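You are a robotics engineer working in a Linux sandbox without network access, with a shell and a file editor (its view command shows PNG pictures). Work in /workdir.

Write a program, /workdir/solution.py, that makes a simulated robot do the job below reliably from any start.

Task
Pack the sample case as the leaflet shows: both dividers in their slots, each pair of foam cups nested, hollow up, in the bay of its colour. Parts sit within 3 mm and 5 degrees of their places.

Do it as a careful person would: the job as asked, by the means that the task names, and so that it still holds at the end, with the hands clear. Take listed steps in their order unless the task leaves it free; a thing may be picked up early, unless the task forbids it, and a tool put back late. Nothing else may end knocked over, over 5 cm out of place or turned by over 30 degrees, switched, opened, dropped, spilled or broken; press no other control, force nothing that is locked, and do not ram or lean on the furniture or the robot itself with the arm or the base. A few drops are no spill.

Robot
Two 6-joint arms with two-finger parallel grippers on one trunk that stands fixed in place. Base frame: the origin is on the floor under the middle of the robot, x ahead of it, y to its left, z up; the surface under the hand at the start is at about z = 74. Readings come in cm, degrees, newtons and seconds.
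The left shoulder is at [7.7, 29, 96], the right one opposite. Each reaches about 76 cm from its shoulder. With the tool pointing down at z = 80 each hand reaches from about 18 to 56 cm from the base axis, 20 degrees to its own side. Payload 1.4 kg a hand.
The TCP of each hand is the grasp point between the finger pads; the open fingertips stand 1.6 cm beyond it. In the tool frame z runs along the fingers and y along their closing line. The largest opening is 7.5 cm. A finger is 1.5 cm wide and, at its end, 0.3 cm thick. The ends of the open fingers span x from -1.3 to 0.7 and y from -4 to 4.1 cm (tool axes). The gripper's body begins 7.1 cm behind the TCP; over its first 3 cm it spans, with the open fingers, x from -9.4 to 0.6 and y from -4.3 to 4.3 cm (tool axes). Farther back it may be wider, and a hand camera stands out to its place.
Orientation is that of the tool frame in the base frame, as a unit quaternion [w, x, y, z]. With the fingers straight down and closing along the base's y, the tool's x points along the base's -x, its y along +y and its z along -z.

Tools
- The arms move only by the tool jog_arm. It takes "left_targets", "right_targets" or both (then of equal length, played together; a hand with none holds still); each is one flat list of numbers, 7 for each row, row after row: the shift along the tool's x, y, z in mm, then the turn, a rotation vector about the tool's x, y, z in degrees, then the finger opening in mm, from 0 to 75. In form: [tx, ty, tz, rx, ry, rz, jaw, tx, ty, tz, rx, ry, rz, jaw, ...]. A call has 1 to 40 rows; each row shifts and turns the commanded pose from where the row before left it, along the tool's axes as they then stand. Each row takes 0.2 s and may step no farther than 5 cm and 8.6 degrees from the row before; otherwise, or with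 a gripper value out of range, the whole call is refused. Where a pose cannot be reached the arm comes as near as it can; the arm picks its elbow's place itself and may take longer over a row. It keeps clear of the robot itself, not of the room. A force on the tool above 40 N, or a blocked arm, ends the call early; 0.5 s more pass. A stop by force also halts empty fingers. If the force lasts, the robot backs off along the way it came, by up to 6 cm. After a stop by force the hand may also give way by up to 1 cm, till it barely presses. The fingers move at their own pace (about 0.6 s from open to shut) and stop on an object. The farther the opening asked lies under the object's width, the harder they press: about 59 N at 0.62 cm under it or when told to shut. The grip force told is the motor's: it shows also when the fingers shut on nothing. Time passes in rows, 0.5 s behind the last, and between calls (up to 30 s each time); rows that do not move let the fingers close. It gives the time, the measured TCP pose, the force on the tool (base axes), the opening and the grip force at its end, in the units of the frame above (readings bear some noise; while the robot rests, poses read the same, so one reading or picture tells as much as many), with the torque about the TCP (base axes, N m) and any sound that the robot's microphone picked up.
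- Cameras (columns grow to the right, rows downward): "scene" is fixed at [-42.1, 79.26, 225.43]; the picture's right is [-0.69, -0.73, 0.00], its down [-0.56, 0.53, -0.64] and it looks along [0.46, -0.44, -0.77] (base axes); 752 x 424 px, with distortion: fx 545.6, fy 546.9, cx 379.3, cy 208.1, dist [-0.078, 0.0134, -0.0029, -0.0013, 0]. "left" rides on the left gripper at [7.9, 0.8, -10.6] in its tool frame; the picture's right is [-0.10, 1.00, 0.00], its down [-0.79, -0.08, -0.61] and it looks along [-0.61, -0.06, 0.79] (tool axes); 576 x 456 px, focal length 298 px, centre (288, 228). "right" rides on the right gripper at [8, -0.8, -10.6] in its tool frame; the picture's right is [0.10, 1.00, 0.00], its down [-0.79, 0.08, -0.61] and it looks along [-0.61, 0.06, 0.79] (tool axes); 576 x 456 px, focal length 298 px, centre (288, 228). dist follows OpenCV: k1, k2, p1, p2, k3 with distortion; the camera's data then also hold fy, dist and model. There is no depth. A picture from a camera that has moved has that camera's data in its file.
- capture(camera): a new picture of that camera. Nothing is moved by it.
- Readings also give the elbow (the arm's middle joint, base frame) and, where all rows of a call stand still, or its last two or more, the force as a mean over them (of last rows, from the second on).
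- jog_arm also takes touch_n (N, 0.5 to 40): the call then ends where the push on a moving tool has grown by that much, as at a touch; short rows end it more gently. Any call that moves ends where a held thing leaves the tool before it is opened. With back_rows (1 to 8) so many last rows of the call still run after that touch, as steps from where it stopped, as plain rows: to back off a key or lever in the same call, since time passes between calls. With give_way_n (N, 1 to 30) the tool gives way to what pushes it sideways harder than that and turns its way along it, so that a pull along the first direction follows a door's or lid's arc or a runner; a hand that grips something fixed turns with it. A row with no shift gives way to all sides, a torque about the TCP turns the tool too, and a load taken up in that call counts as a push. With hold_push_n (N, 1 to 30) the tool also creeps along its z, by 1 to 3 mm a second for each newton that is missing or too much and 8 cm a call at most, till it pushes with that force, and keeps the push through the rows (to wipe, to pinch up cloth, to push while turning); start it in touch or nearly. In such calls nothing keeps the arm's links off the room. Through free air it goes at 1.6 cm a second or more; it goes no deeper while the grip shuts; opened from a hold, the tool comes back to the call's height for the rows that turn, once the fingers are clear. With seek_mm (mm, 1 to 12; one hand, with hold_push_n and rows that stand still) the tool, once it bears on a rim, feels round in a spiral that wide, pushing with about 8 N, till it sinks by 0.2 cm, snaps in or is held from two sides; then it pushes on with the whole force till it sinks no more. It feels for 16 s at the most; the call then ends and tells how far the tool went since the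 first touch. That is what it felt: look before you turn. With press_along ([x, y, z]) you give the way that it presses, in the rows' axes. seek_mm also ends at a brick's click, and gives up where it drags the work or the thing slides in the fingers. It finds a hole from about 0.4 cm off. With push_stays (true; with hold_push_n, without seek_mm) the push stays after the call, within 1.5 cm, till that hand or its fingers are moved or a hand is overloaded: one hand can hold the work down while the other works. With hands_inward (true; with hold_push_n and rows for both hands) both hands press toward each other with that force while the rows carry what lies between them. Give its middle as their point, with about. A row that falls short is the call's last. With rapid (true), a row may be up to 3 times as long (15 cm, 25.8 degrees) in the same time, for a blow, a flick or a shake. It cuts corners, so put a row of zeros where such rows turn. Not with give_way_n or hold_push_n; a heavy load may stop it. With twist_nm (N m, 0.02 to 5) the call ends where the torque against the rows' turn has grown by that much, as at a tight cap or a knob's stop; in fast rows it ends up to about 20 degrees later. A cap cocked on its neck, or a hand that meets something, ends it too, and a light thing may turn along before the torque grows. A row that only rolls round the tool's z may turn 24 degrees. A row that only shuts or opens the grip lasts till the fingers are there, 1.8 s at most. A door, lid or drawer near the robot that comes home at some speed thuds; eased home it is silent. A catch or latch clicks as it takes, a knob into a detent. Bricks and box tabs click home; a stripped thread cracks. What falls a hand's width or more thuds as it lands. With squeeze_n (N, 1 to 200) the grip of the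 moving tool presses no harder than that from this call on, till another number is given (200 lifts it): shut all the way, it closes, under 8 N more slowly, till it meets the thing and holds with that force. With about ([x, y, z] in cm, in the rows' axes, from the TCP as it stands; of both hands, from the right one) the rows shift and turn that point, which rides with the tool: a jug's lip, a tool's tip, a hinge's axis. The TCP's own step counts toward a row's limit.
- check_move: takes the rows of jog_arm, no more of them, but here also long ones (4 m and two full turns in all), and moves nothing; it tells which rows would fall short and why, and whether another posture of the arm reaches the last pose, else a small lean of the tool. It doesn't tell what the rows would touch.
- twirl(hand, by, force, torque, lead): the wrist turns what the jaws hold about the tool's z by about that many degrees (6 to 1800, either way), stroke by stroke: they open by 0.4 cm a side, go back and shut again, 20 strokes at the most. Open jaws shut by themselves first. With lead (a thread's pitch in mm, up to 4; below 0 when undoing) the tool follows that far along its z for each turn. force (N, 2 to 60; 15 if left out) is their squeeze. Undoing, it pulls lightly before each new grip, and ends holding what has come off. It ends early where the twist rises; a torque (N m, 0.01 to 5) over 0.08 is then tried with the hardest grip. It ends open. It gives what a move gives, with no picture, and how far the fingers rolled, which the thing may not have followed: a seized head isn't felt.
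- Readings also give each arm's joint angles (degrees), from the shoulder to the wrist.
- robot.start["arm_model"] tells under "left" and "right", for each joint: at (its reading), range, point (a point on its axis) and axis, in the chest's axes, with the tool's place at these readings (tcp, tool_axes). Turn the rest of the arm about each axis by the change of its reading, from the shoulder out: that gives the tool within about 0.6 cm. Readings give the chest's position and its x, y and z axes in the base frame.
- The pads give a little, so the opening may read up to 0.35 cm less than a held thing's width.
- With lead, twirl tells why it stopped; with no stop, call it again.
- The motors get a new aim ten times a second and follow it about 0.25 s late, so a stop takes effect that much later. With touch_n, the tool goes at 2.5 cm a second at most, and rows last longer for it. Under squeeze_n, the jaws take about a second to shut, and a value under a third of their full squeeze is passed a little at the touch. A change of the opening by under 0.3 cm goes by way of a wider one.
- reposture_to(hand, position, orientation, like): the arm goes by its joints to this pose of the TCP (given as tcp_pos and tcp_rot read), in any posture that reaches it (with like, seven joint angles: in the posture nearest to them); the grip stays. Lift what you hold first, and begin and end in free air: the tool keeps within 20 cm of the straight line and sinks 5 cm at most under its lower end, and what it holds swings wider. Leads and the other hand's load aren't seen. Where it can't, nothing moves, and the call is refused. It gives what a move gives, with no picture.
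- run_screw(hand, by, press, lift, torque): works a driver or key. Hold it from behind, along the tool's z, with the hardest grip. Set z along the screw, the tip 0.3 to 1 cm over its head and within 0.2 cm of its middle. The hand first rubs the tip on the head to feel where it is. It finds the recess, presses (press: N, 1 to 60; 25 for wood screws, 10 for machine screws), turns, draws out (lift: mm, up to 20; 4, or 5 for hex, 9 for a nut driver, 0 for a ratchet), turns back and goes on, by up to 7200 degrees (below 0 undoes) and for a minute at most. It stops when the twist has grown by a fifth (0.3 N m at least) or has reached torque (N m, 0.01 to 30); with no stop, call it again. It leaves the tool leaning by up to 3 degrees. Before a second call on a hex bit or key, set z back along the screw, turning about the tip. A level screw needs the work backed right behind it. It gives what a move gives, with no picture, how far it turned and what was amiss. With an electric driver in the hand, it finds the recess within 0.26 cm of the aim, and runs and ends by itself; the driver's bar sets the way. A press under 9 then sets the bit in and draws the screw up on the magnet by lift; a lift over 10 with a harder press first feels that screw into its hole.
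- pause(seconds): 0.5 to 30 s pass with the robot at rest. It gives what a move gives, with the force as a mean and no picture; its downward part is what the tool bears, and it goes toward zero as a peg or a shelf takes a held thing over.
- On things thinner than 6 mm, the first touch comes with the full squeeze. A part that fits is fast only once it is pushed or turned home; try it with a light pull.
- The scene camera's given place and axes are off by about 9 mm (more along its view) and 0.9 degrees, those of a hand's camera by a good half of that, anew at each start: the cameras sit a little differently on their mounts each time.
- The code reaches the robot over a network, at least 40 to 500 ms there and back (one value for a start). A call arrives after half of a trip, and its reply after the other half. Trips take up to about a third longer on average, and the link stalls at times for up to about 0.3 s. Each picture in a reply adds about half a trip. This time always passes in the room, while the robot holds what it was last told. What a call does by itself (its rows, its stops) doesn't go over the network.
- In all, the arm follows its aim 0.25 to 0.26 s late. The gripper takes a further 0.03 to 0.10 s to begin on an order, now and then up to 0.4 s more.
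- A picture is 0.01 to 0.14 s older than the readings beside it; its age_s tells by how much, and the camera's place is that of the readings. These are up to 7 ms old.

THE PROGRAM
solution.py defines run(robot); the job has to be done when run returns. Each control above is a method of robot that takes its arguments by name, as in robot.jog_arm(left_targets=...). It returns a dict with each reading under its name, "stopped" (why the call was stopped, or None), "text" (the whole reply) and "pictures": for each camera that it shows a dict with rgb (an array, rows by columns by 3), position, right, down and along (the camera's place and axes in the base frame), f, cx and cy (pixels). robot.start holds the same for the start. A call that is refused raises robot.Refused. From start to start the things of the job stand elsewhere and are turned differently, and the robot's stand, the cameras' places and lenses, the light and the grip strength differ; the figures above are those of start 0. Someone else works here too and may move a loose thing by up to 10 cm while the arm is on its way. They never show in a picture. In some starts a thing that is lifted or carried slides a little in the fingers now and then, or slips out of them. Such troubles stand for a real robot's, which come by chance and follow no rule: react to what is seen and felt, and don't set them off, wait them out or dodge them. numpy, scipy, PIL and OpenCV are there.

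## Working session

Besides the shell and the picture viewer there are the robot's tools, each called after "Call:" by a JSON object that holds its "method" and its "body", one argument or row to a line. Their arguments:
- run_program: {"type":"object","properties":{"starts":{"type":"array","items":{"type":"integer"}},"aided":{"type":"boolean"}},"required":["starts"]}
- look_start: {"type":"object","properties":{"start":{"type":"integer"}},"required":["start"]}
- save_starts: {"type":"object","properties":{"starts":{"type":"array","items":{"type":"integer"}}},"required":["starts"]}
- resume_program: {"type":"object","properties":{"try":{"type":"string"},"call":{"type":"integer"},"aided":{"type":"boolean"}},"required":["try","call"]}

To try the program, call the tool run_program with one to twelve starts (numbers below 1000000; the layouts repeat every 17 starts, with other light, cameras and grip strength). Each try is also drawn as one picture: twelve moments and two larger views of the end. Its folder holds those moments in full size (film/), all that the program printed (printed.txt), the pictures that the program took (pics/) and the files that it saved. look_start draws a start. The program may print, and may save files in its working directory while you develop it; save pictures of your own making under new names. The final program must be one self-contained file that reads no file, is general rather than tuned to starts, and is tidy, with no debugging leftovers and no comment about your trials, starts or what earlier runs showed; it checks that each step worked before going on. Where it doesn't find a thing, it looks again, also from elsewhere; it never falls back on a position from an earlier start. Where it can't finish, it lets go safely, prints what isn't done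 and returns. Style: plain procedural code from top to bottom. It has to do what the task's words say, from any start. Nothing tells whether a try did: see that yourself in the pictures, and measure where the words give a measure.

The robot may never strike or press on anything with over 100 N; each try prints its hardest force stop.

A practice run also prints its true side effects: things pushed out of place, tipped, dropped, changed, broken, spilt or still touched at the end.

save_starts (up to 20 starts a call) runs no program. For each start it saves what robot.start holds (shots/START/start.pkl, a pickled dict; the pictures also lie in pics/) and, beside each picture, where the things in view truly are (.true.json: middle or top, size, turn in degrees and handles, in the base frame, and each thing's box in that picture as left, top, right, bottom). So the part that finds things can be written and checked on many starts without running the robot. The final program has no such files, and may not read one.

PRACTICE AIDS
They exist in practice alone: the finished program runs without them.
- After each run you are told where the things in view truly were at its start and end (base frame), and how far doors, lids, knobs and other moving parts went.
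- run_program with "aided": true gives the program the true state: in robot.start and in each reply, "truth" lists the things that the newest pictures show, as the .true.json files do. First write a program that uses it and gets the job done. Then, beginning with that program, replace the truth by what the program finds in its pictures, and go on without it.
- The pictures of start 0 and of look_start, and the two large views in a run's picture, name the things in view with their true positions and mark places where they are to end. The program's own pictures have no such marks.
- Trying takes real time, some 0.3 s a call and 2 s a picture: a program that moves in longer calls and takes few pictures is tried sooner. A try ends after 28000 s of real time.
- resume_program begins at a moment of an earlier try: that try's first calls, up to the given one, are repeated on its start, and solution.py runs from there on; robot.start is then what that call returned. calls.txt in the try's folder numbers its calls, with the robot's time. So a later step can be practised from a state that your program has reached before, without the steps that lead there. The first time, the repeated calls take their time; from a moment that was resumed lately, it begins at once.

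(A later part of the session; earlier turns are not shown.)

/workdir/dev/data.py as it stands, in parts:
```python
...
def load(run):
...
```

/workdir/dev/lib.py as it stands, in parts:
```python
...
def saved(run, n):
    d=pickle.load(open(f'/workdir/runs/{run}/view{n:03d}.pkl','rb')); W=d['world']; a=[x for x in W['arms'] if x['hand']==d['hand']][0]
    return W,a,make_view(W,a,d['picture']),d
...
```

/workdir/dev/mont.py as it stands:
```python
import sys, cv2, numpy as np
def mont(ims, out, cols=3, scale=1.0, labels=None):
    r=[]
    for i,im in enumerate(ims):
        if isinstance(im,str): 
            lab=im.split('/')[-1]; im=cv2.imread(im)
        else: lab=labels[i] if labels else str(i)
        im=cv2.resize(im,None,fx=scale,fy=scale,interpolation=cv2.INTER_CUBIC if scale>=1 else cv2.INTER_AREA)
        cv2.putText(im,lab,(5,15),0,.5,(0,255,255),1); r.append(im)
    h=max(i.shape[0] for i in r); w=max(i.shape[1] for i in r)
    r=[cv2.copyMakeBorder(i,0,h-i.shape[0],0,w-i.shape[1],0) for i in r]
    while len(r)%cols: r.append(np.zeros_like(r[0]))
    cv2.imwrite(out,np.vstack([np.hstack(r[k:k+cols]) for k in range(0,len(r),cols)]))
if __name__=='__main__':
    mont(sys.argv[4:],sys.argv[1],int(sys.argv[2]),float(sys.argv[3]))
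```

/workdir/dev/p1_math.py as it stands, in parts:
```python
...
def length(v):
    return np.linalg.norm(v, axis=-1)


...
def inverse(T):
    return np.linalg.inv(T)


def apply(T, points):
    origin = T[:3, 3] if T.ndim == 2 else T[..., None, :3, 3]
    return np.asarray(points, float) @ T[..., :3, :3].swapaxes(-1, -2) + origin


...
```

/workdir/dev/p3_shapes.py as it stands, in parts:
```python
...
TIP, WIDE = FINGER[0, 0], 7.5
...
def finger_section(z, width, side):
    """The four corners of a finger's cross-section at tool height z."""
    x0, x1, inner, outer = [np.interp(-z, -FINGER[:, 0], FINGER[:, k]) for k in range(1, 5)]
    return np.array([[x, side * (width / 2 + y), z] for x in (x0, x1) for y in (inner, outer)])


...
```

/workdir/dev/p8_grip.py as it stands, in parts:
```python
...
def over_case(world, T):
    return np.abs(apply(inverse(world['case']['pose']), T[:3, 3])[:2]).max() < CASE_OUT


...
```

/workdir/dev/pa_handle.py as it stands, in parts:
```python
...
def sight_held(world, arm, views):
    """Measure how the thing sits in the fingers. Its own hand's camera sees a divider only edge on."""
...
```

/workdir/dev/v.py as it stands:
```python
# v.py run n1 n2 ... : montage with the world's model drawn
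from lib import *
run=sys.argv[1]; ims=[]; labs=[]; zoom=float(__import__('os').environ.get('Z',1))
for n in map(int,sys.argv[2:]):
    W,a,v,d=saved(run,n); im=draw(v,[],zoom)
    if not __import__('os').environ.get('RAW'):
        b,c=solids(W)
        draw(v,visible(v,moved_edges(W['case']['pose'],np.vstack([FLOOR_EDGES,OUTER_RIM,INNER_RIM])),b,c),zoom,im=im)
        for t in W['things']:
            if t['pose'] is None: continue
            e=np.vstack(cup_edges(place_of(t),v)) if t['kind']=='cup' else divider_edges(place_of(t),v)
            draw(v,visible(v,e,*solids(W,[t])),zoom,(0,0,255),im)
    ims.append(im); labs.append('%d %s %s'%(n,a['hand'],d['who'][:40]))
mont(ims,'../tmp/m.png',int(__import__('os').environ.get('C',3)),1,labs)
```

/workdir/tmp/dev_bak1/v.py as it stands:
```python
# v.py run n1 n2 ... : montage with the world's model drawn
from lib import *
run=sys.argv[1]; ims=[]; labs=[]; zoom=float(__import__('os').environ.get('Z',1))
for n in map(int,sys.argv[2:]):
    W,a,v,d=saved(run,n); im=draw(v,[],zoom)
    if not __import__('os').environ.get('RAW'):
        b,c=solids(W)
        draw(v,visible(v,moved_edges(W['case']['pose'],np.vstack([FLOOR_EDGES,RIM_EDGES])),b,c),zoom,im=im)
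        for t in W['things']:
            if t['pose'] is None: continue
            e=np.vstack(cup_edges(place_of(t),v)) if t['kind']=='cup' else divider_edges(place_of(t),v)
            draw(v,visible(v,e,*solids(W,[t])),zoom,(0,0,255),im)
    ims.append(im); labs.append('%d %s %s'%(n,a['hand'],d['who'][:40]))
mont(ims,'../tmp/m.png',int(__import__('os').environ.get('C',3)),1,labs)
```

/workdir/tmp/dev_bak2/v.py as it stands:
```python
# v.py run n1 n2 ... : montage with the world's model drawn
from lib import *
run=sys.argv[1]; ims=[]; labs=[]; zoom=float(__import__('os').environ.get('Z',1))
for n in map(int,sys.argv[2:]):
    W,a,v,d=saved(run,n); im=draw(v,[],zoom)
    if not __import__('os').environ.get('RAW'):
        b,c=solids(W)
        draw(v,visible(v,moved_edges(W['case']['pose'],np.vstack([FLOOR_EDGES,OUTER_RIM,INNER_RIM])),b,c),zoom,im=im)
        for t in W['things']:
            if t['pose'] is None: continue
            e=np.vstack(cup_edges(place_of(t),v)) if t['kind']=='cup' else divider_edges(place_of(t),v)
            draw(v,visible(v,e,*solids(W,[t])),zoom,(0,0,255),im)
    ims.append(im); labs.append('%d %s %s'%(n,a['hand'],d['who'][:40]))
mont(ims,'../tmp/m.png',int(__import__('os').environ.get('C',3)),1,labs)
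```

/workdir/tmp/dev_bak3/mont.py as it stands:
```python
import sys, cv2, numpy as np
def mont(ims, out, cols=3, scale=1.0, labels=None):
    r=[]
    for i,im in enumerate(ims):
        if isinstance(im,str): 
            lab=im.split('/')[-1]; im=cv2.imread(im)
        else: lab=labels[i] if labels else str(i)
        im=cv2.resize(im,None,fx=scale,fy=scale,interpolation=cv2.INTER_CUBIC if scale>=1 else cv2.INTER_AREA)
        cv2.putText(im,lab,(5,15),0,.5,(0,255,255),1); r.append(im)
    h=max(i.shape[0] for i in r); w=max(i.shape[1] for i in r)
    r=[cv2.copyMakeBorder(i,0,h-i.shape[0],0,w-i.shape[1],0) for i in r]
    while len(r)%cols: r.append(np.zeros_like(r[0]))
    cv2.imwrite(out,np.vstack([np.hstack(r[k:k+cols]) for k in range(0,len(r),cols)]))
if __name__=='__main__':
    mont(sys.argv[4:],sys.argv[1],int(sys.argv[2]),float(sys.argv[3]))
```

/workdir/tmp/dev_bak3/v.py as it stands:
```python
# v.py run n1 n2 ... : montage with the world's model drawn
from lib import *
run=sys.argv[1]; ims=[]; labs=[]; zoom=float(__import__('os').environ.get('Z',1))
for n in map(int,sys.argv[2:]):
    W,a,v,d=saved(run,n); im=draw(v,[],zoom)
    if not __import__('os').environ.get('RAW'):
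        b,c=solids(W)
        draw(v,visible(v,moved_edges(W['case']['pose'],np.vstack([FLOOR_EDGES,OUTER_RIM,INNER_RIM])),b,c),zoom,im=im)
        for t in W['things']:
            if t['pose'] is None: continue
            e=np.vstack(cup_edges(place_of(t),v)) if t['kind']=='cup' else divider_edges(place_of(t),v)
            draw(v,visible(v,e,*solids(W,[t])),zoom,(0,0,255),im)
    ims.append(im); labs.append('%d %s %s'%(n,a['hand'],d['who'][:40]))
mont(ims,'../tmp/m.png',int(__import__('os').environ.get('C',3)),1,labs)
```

```bash
cd /workdir/dev; sed -n '305,345p' ../runs/018_start13/log.txt | grep -v "case \[" | cut -c1-150; python3 - <<'EOF'
import pickle
for n in (82,83,84,93,94,95,96,97,98,99,100,101,102):
    d=pickle.load(open(f'/workdir/runs/018_start13/view{n:03d}.pkl','rb'))
    print(n,[(t['centre'],t['tilt']) for t in d['truth'] if t['name']=='foam cup' and t['centre'][1]>5 and t['centre'][0]>45])
EOF
python3 v.py 018_start13 83 94 95 96 200 212
```

```text
TROUBLE the left arm did not get where it was sent (stopped in row 8 (left hand): the held thing left the tool; the commanded pose is now the measured
[view 95] left look_at<find_case<review
INSPECT blue divider 0 True [0.02 0.03] [ 0.03 -0.    0.01  0.21 -0.06 -0.  ] 61 0.97
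INSPECT yellow divider 0 True [0.03 0.05] [-0.01 -0.01  0.09 -0.04  0.26 -0.12] 75 0.87
INSPECT unseen black cup 44 0.3 0.03 [1.92 0.02 0.01]
INSPECT pink cup 0 True [0.13] [-0.02  0.11 -0.01 -0.27 -0.08  0.18] 143 0.91
INSPECT beige cup 0 True [0.09] [-0.1   0.01 -0.03  0.31  0.25 -0.81] 134 1.0
INSPECT white cup 0 True [0.01] [ 0.01 -0.01  0.01 -0.4  -0.03  0.23] 109 1.0
[view 96] left look_at<inspect_closely<review
INSPECT unseen black cup 41 0.31 0.02 [1.85 0.02 0.  ]
[view 97] left look_at<inspect_closely<review
INSPECT unseen black cup 45 0.34 0.04 [1.93 0.02 0.  ]
[view 98] left look_at<inspect_closely<review
INSPECT unseen black cup 38 0.29 0.02 [1.9  0.02 0.  ]
   noticed white 0.24 [53.43 44.42 -0.07] 0.01
[view 99] left look_at<survey<next_step
   noticed beige 0.13 [34.26 25.7  -0.02] 0.01
   noticed pink 0.21 [28.57 38.53  0.01] 0.0
   noticed black 5 [54.67  9.97  2.27] 34.45
[view 100] left look_at<inspect_closely<next_step
INSPECT black cup 0 False [2.38] [  3.46  -1.67   1.91 -17.06 -31.98  13.06] 127 0.82
move black cup left 0.0
[view 101] left sight_resting<pick_up<take
   resting black [-0.01 -0.01  0.12  0.46 -0.91  0.4 ] 114 0.79 True
[view 102] left sight_resting<pick_up<take
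   resting black [ 0.01  0.05 -0.02 -0.18  0.83  0.56] 109 0.78 True
   at grip [ 0.03  0.03  0.07 -0.07 -0.42 -0.02] 0.05
TROUBLE the fingers did not shut on the black cup as they should
[view 103] left look_at<find_case<review
INSPECT blue divider 0 True [0.04 0.02] [-0.01  0.02  0.03 -0.05 -0.04 -0.1 ] 61 0.98
INSPECT yellow divider 0 True [0.01 0.05] [ 0.    0.    0.11 -0.07  0.12  0.01] 73 1.0
INSPECT pink cup 0 True [0.15] [-0.06  0.12  0.02 -0.37 -0.08  0.18] 143 0.91
INSPECT beige cup 0 True [0.13] [-0.13 -0.01 -0.02  0.11 -0.02 -0.82] 112 1.0
INSPECT white cup 0 True [0.02] [-0.02 -0.03  0.   -0.75 -0.01  0.19] 120 1.0
[view 104] left look_at<survey<next_step
82 [([49.0, 25.5, 76.6], 0), ([51.9, 11.2, 77.0], 0), ([54.1, 44.7, 76.6], 0)]
83 [([49.0, 25.5, 76.6], 0), ([51.9, 11.2, 77.0], 0), ([54.1, 44.7, 76.6], 0)]
84 [([49.0, 25.5, 76.6], 0), ([51.9, 11.2, 77.0], 0), ([54.2, 44.3, 76.6], 0)]
93 [([49.0, 25.5, 76.6], 0), ([51.9, 11.2, 77.0], 0), ([54.2, 44.3, 76.6], 0)]
94 [([49.0, 25.4, 83.2], 4), ([51.9, 11.2, 77.0], 0), ([54.2, 44.3, 76.6], 0)]
95 [([54.2, 10.0, 78.7], 37), ([51.8, 11.0, 77.2], 9), ([54.2, 44.3, 76.6], 0)]
96 [([54.2, 10.0, 78.7], 37), ([51.8, 11.0, 77.2], 9), ([54.2, 44.3, 76.6], 0)]
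97 [([54.2, 10.0, 78.7], 37), ([51.8, 11.0, 77.2], 9), ([54.2, 44.3, 76.6], 0)]
98 [([54.2, 10.0, 78.7], 37), ([51.8, 11.0, 77.2], 9), ([54.2, 44.3, 76.6], 0)]
99 [([54.2, 10.0, 78.7], 37), ([51.8, 11.0, 77.2], 9), ([54.2, 44.3, 76.6], 0)]
100 [([54.2, 10.0, 78.7], 37), ([51.8, 11.0, 77.2], 9), ([54.2, 44.3, 76.6], 0)]
101 [([54.2, 10.0, 78.7], 37), ([51.8, 11.0, 77.2], 9), ([54.2, 44.3, 76.6], 0)]
102 [([54.2, 10.0, 78.7], 37), ([51.8, 11.0, 77.2], 9), ([54.2, 44.3, 76.6], 0)]
```

View /workdir/tmp/m.png

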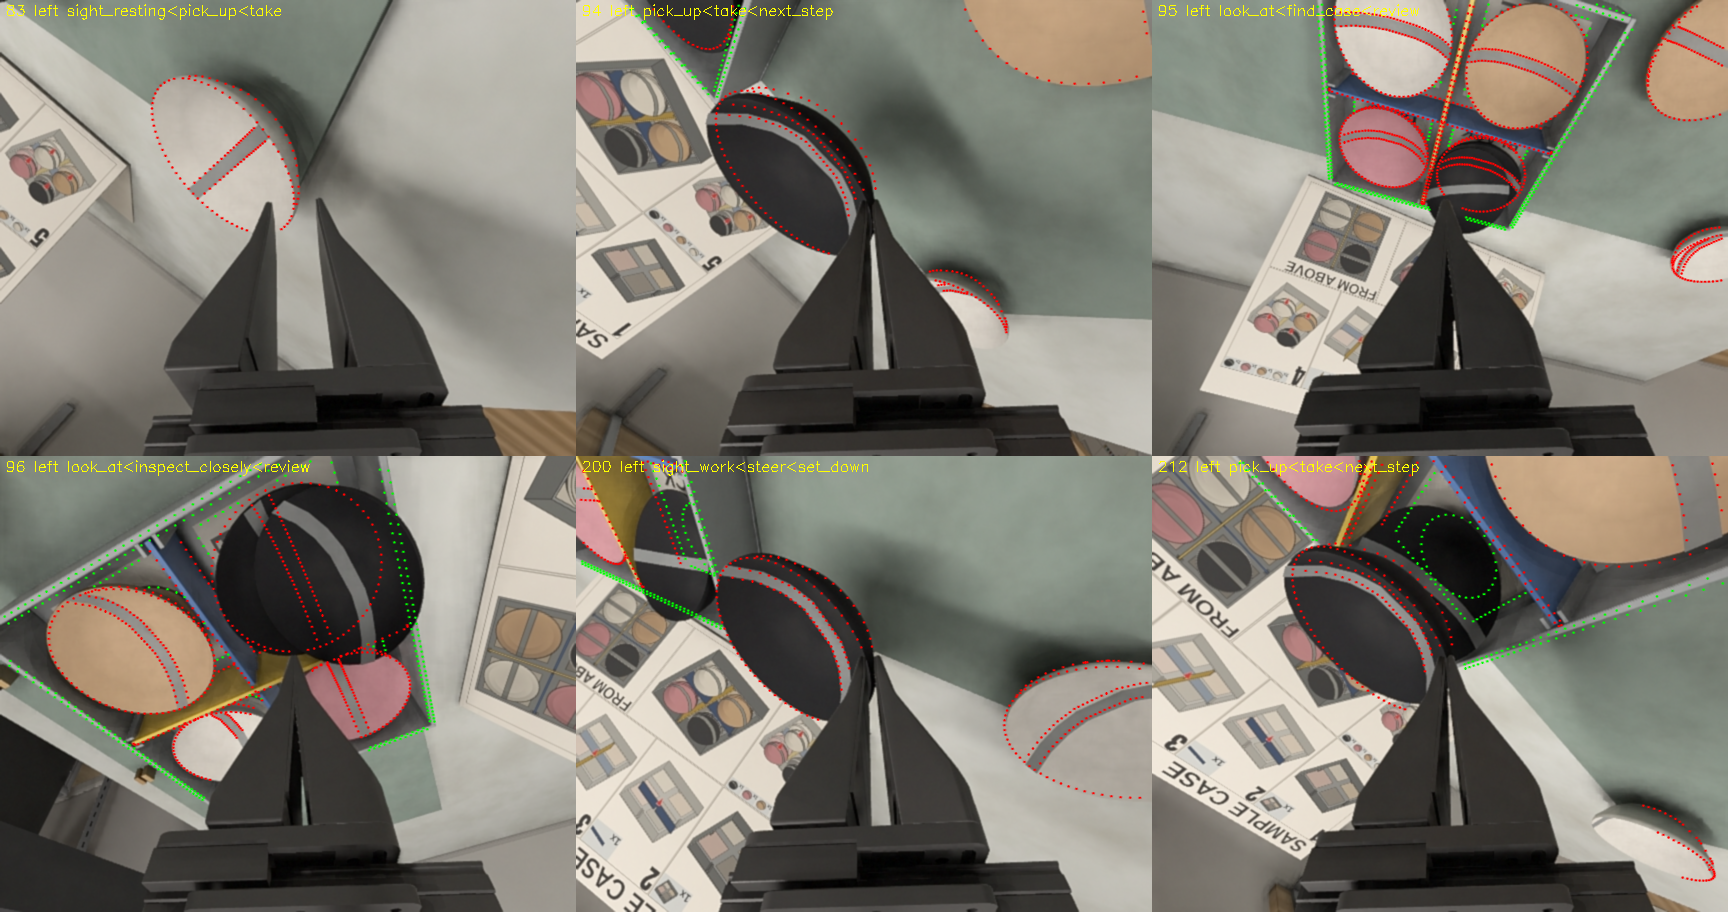

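```bash
cd /workdir/dev; cat > t53.py <<'EOF'
# depth of all holds (along the wall from the rim), after the first look
from lib import *
log=lambda *a:None
out=[]
for run in sys.argv[1:]:
    L=open(f'/workdir/runs/{run}/log.txt').read().split('\n')
    for i,l in enumerate(L):
        if l.startswith('move'): mv=l.split()
        if l.startswith('[view') and 'pick_up<take<next' in l and mv[2]=='cup':
            n=int(l.split()[1][:-1]); W,a,v,d=saved(run,n); th=a['thing']
            f=lambda: ((apply(inverse(th['pose']),finger_section(TIP,0,1)[[0,2]])))
            dep=lambda t:(4.97-length(t[:,:2]))*.545+(3.62-t[:,2])*.839
            nor=lambda t:((length(t[:,:2])-4.97)*.839+(3.62-t[:,2])*.545).mean()
            p=dep(f())
            try: sight_held(W,a,[v])
            except Trouble: print(run[-2:],n,'lost',p); continue
            q=dep(f()); nxt=[x for x in L[i:i+30] if x.startswith('TROUBLE') or 'release' in x][:1]
            out.append((q.max(),'%s %d %s planned %s held %s normal %.2f w %.2f case %d %s'%(run[-2:],n,mv[1],p,q,nor(f()),a['width'],over_case(W,th['origin']),'SLIP' if nxt and 'left the tool' in nxt[0] else '')))
for _,s in out: print('%.2f'%_,s)
EOF
(python3 t53.py 018_start{12,13,15,16,18} > /tmp/a.txt & python3 t53.py 018_start{22,23,28,37,8,9} > /tmp/b.txt; wait); cat /tmp/a.txt /tmp/b.txt | sort -n > /tmp/c.txt; wc -l /tmp/c.txt; head -24 /tmp/c.txt; grep SLIP /tmp/c.txt; tail -22 /tmp/c.txt; grep "case 0" /tmp/c.txt | awk '{s+=$1;q+=$1*$1;n++}END{print s/n,sqrt(q/n-s*s/n/n)}'
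```

```text
307 /tmp/c.txt
   held beige [  0.36  -0.02   0.02   3.31   4.04 -11.1 ] 118 0.88 True 1 width 0.2
   held beige [ 0.   -0.1  -0.13  1.31  0.82 -6.09] 106 0.89 True 1 width 0.19
   held beige [ 0.01  0.14 -0.04  2.92  0.46 -2.93] 112 0.91 True 1 width 0.2
   held beige [ 0.01 -0.01 -0.04 -2.96 -0.14 -1.81] 93 0.84 True 1 width 0.2
   held beige [ 0.01 -0.02 -0.08 -2.76  0.95  3.1 ] 101 0.94 True 1 width 0.21
   held beige [ 0.01 -0.03  0.01  1.46  1.12 -3.21] 120 0.96 True 1 width 0.18
   held beige [ 0.01 -0.04 -0.15 -1.59  0.31  2.17] 101 0.94 True 1 width 0.2
   held beige [ 0.01 -0.06 -0.09  3.49 -1.37 -7.79] 107 0.87 True 3 width 0.28
   held beige [ 0.02 -0.   -0.07  2.37  0.37  0.05] 103 0.93 True 1 width 0.18
   held beige [ 0.02 -0.06 -0.07 -1.98  0.58  2.21] 95 0.87 True 1 width 0.24
   held beige [ 0.04  0.03 -0.   -1.82  0.28  3.47] 130 0.96 True 1 width 0.19
   held beige [ 0.04  0.07 -0.1  -2.93 -0.2  -1.74] 128 0.91 True 1 width 0.22
   held beige [ 0.05 -0.01  0.01 -3.02  0.38 -1.65] 119 0.84 True 1 width 0.24
   held beige [ 0.05 -0.01 -0.12 -1.99  0.43  2.65] 93 0.83 True 1 width 0.19
   held beige [ 0.07 -0.08  0.01 -2.14  0.22  3.56] 102 0.94 True 1 width 0.18
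   held beige [ 0.07 -0.1  -0.01 -3.28  0.28 -2.91] 102 0.88 True 1 width 0.25
   held beige [ 0.08  0.05 -0.18  2.91 -0.18 -0.16] 101 0.89 True 1 width 0.2
   held beige [ 0.08 -0.   -0.02  2.49  0.61 -3.54] 112 0.93 True 1 width 0.22
   held beige [ 0.09 -0.04  0.01 -2.54  0.87  3.29] 122 0.92 True 1 width 0.2
   held beige [ 0.1   0.   -0.11 -1.99  0.69  2.57] 101 0.9 True 1 width 0.18
   held beige [ 0.11  0.   -0.14  3.09  0.13  1.58] 107 0.93 True 1 width 0.21
   held beige [ 0.11 -0.04 -0.05 -2.71  0.69  3.92] 109 0.88 True 1 width 0.18
   held beige [ 0.13  0.03  0.05 -4.   -0.47  5.45] 121 0.92 True 1 width 0.24
   held beige [ 0.13  0.08  0.03 -3.39  1.64  6.02] 121 0.9 True 1 width 0.21
0.56 13 198 black planned [0.53 0.53] held [0.51 0.56] normal 0.17 w 0.37 case 1 SLIP
0.56 13 94 black planned [0.44 0.63] held [0.35 0.56] normal 0.08 w 0.20 case 0 SLIP
0.79 16 65 pink planned [0.44 0.63] held [0.59 0.79] normal 0.03 w 0.19 case 0 
0.79 16 72 beige planned [0.44 0.63] held [0.61 0.79] normal 0.01 w 0.17 case 0 
0.79 22 126 pink planned [0.44 0.63] held [0.59 0.79] normal 0.08 w 0.21 case 0 
0.79 t8 69 pink planned [0.35 0.72] held [0.41 0.79] normal 0.04 w 0.19 case 0 
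0.80 28 94 pink planned [0.35 0.72] held [0.4 0.8] normal -0.02 w 0.23 case 1 
0.81 15 108 beige planned [0.44 0.63] held [0.6  0.81] normal -0.00 w 0.20 case 0 
0.81 16 79 white planned [0.44 0.63] held [0.62 0.81] normal 0.07 w 0.19 case 0 
0.81 28 122 black planned [0.35 0.72] held [0.41 0.81] normal -0.02 w 0.18 case 0 
0.81 t9 79 beige planned [0.35 0.72] held [0.43 0.81] normal -0.06 w 0.18 case 0 
0.82 22 72 beige planned [0.35 0.72] held [0.43 0.82] normal 0.04 w 0.21 case 0 
0.82 t9 132 pink planned [0.35 0.72] held [0.48 0.82] normal -0.02 w 0.26 case 0 
0.83 12 103 pink planned [0.35 0.72] held [0.47 0.83] normal 0.13 w 0.31 case 0 
0.84 12 88 white planned [0.35 0.72] held [0.46 0.84] normal 0.02 w 0.22 case 0 
0.84 28 100 pink planned [0.35 0.72] held [0.47 0.84] normal 0.13 w 0.20 case 0 
0.86 22 106 white planned [0.35 0.72] held [0.47 0.86] normal -0.01 w 0.24 case 1 
0.86 37 97 pink planned [0.35 0.72] held [0.46 0.86] normal 0.07 w 0.18 case 0 
0.87 13 314 black planned [0.35 0.72] held [0.49 0.87] normal 0.08 w 0.24 case 1 
0.87 13 76 beige planned [0.35 0.72] held [0.5  0.87] normal 0.03 w 0.18 case 0 
0.87 22 141 pink planned [0.35 0.72] held [0.49 0.87] normal 0.05 w 0.23 case 1 
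0.89 13 293 black planned [0.35 0.72] held [0.42 0.89] normal 0.08 w 0.26 case 1 
0.92 22 164 beige planned [0.35 0.72] held [0.57 0.92] normal 0.02 w 0.22 case 0 
13 212 lost [0.44 0.63]
0.672034 0.096151
```

```bash
grep -v "^   held" /tmp/c.txt | head -34; grep -v "^   held" /tmp/c.txt | wc -l
```

```text
0.17 t9 103 black planned [0.34 0.34] held [0.16 0.17] normal 0.03 w 0.22 case 1 
0.22 13 152 black planned [0.53 0.53] held [0.22 0.22] normal 0.12 w 0.24 case 1 
0.29 12 113 pink planned [0.34 0.34] held [0.26 0.29] normal 0.01 w 0.26 case 1 
0.29 12 160 white planned [0.34 0.34] held [0.29 0.29] normal 0.09 w 0.30 case 1 
0.29 23 115 black planned [0.34 0.34] held [0.29 0.29] normal 0.02 w 0.18 case 1 
0.36 23 204 beige planned [0.34 0.34] held [0.36 0.34] normal 0.08 w 0.28 case 1 
0.40 28 136 pink planned [0.53 0.53] held [0.4 0.4] normal 0.07 w 0.24 case 0 
0.42 22 134 pink planned [0.34 0.34] held [0.38 0.42] normal 0.01 w 0.31 case 1 
0.45 22 172 white planned [0.53 0.53] held [0.44 0.45] normal 0.02 w 0.18 case 0 
0.47 28 130 pink planned [0.53 0.53] held [0.43 0.47] normal 0.03 w 0.19 case 0 
0.48 t8 212 black planned [0.53 0.53] held [0.46 0.48] normal 0.05 w 0.24 case 1 
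0.50 15 134 beige planned [0.53 0.53] held [0.5 0.5] normal 0.08 w 0.24 case 1 
0.51 18 104 black planned [0.34 0.34] held [0.51 0.46] normal -0.01 w 0.25 case 1 
0.52 13 108 black planned [0.53 0.53] held [0.52 0.52] normal 0.06 w 0.38 case 1 
0.52 13 60 black planned [0.44 0.63] held [0.3  0.52] normal 0.02 w 0.19 case 0 
0.52 22 155 pink planned [0.53 0.53] held [0.48 0.52] normal 0.06 w 0.18 case 0 
0.52 22 80 white planned [0.53 0.53] held [0.5  0.52] normal 0.06 w 0.28 case 0 
0.52 t9 123 black planned [0.44 0.63] held [0.32 0.52] normal 0.07 w 0.17 case 0 
0.53 13 263 black planned [0.53 0.53] held [0.51 0.53] normal 0.09 w 0.22 case 0 
0.53 15 120 beige planned [0.53 0.53] held [0.49 0.53] normal 0.14 w 0.21 case 1 
0.53 16 95 pink planned [0.44 0.63] held [0.34 0.53] normal 0.11 w 0.20 case 0 
0.53 t9 110 black planned [0.44 0.63] held [0.33 0.53] normal 0.04 w 0.18 case 1 
0.54 13 114 black planned [0.53 0.53] held [0.51 0.54] normal 0.15 w 0.32 case 0 
0.54 15 101 pink planned [0.53 0.53] held [0.53 0.54] normal 0.04 w 0.24 case 0 
0.54 15 148 beige planned [0.53 0.53] held [0.39 0.54] normal 0.11 w 0.19 case 1 
0.54 23 170 beige planned [0.53 0.53] held [0.53 0.54] normal 0.03 w 0.24 case 1 
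0.54 28 86 pink planned [0.44 0.63] held [0.36 0.54] normal 0.08 w 0.17 case 0 
0.55 13 158 black planned [0.44 0.63] held [0.35 0.55] normal 0.07 w 0.19 case 0 
0.55 t8 60 black planned [0.44 0.63] held [0.36 0.55] normal -0.03 w 0.20 case 0 
0.56 12 134 pink planned [0.44 0.63] held [0.36 0.56] normal 0.07 w 0.17 case 0 
0.56 13 132 black planned [0.53 0.53] held [0.48 0.56] normal 0.13 w 0.32 case 1 
0.56 13 198 black planned [0.53 0.53] held [0.51 0.56] normal 0.17 w 0.37 case 1 SLIP
0.56 13 257 black planned [0.53 0.53] held [0.54 0.56] normal 0.02 w 0.25 case 1 
0.56 13 94 black planned [0.44 0.63] held [0.35 0.56] normal 0.08 w 0.20 case 0 SLIP
154
```

```bash
cd /workdir/runs; python3 - <<'EOF'
import glob,numpy as np,re
for f in sorted(glob.glob('01[78]_start*/log.txt')):
    L=open(f).read().split('\n'); first=False; k=0; moves=0
    for i,l in enumerate(L):
        if l.startswith('[view'): v=l
        if l.startswith('move'): moves+=1; k=0
        if l.startswith('   held') and 'True' in l:
            x=np.array(l.split('[')[1].split(']')[0].split(),float); k+=1
            div='blue' in l or 'yellow' in l
            if k>(3 if div else 1) and (np.linalg.norm(x[:3])>0.25 or np.linalg.norm(x[3:])>3) or div and k<=3 and (np.linalg.norm(x[:3])>0.45 or np.linalg.norm(x[3:])>4): print(f[:11],v[:40],k,l[:100])
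        if 'left the tool' in l or 'not in the fingers' in l: print(f[:11],v[:40],'DROP')
    print(f[:11],'moves',moves)
EOF
```

```text
017_start0/ [view 145] right sight_work<set_down<del 2    held black [-0.14  0.19 -0.1   1.52  0.89  0.4 ] 108 0.94 True 1 width 0.27
017_start0/ [view 153] right sight_work<set_down<del 2    held pink [-0.21  0.02 -0.37  1.07  2.77 -0.91] 115 0.88 True 1 width 0.21
017_start0/ [view 214] right sight_work<set_down<del 2    held beige [-0.15 -0.2   0.06 -1.01  0.65 -0.44] 103 0.87 True 1 width 0.46
017_start0/ [view 243] right sight_work<set_down<del 2    held beige [-0.05 -0.02  0.34 -1.14 -1.03 -0.03] 92 0.76 True 6 width 0.36
017_start0/ [view 245] right sight_work<steer<set_do 4    held beige [-0.3   0.41 -0.31  2.45  3.28 -0.28] 107 0.91 True 15 width 0.28
017_start0/ [view 254] right sight_work<set_down<del 2    held beige [-0.32  0.5  -0.26  3.29  3.29  0.91] 100 0.88 True 15 width 0.46
017_start0/ [view 263] left sight_work<set_down<deli 2    held beige [-0.02  0.02 -0.04  4.1  -0.48  1.29] 107 0.91 True 1 width 0.24
017_start0/ moves 33
017_start2/ [view 119] left sight_work<set_down<deli 2    held beige [-0.12  0.05 -0.27  0.46  2.15 -0.43] 126 0.97 True 1 width 0.21
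017_start2/ moves 11
017_start20 [view 82] right sight_work<set_down<deli 2    held pink [-0.17 -0.   -0.28  1.39  2.43 -1.14] 104 0.87 True 2 width 0.2
017_start20 [view 96] left sight_work<set_down<deliv 2    held white [-0.24  0.03 -0.43 -1.06  2.87  1.19] 120 0.94 True 1 width 0.22
017_start20 moves 12
017_start27 [view 43] left sight_work<set_down<deliv 2    held yellow [-0.05  0.04  0.33  0.68  4.33 -0.01] 146 0.91 True 1 width 0.28
017_start27 moves 3
017_start5/ [view 26] right sight_work<set_down<deli 3    held blue [-0.17  0.03  0.13 -2.29  5.13  0.54] 140 0.96 True 1 width 0.26
017_start5/ [view 42] left pick_up<take<next_step DROP
017_start5/ moves 2
017_start7/ [view 66] right sight_work<set_down<deli 5    held black [ 0.03 -0.11  0.53 -2.71  1.79  0.47] 105 0.79 True 4 width 0.2
017_start7/ moves 5
018_start12 moves 18
018_start13 [view 94] left pick_up<take<next_step DROP
018_start13 [view 161] left sight_work<steer<set_dow 4    held black [ 0.18 -0.04  0.13 -4.01 -2.8   0.37] 105 0.77 True 5 width 0.19
018_start13 [view 169] left sight_work<set_down<deli 2    held black [ 0.3   0.06  0.02 -0.09  0.85 -5.58] 107 0.88 True 1 width 0.28
018_start13 [view 200] left sight_work<steer<set_dow DROP
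018_start13 [view 212] left pick_up<take<next_step DROP
018_start13 [view 216] left look_at<inspect_closely< DROP
018_start13 moves 34
018_start15 moves 25
018_start16 moves 10
018_start18 [view 95] right sight_work<set_down<deli 2    held black [ 0.2  -0.15  0.06  0.06  0.04  0.02] 106 0.87 True 1 width 0.27
018_start18 moves 20
018_start22 [view 41] right sight_work<set_down<deli 3    held yellow [-0.06  0.02 -0.19 -0.09  4.37 -0.24] 151 0.9 True 1 width 0.27
018_start22 moves 19
018_start23 moves 24
018_start28 moves 14
018_start31 moves 1
018_start37 moves 10
018_start8/ [view 25] left sight_work<set_down<deliv 1    held blue [ 0.09 -0.14  0.71  0.69  1.87 -0.26] 166 0.91 True 1 width 0.27
018_start8/ moves 16
018_start9/ moves 14
```

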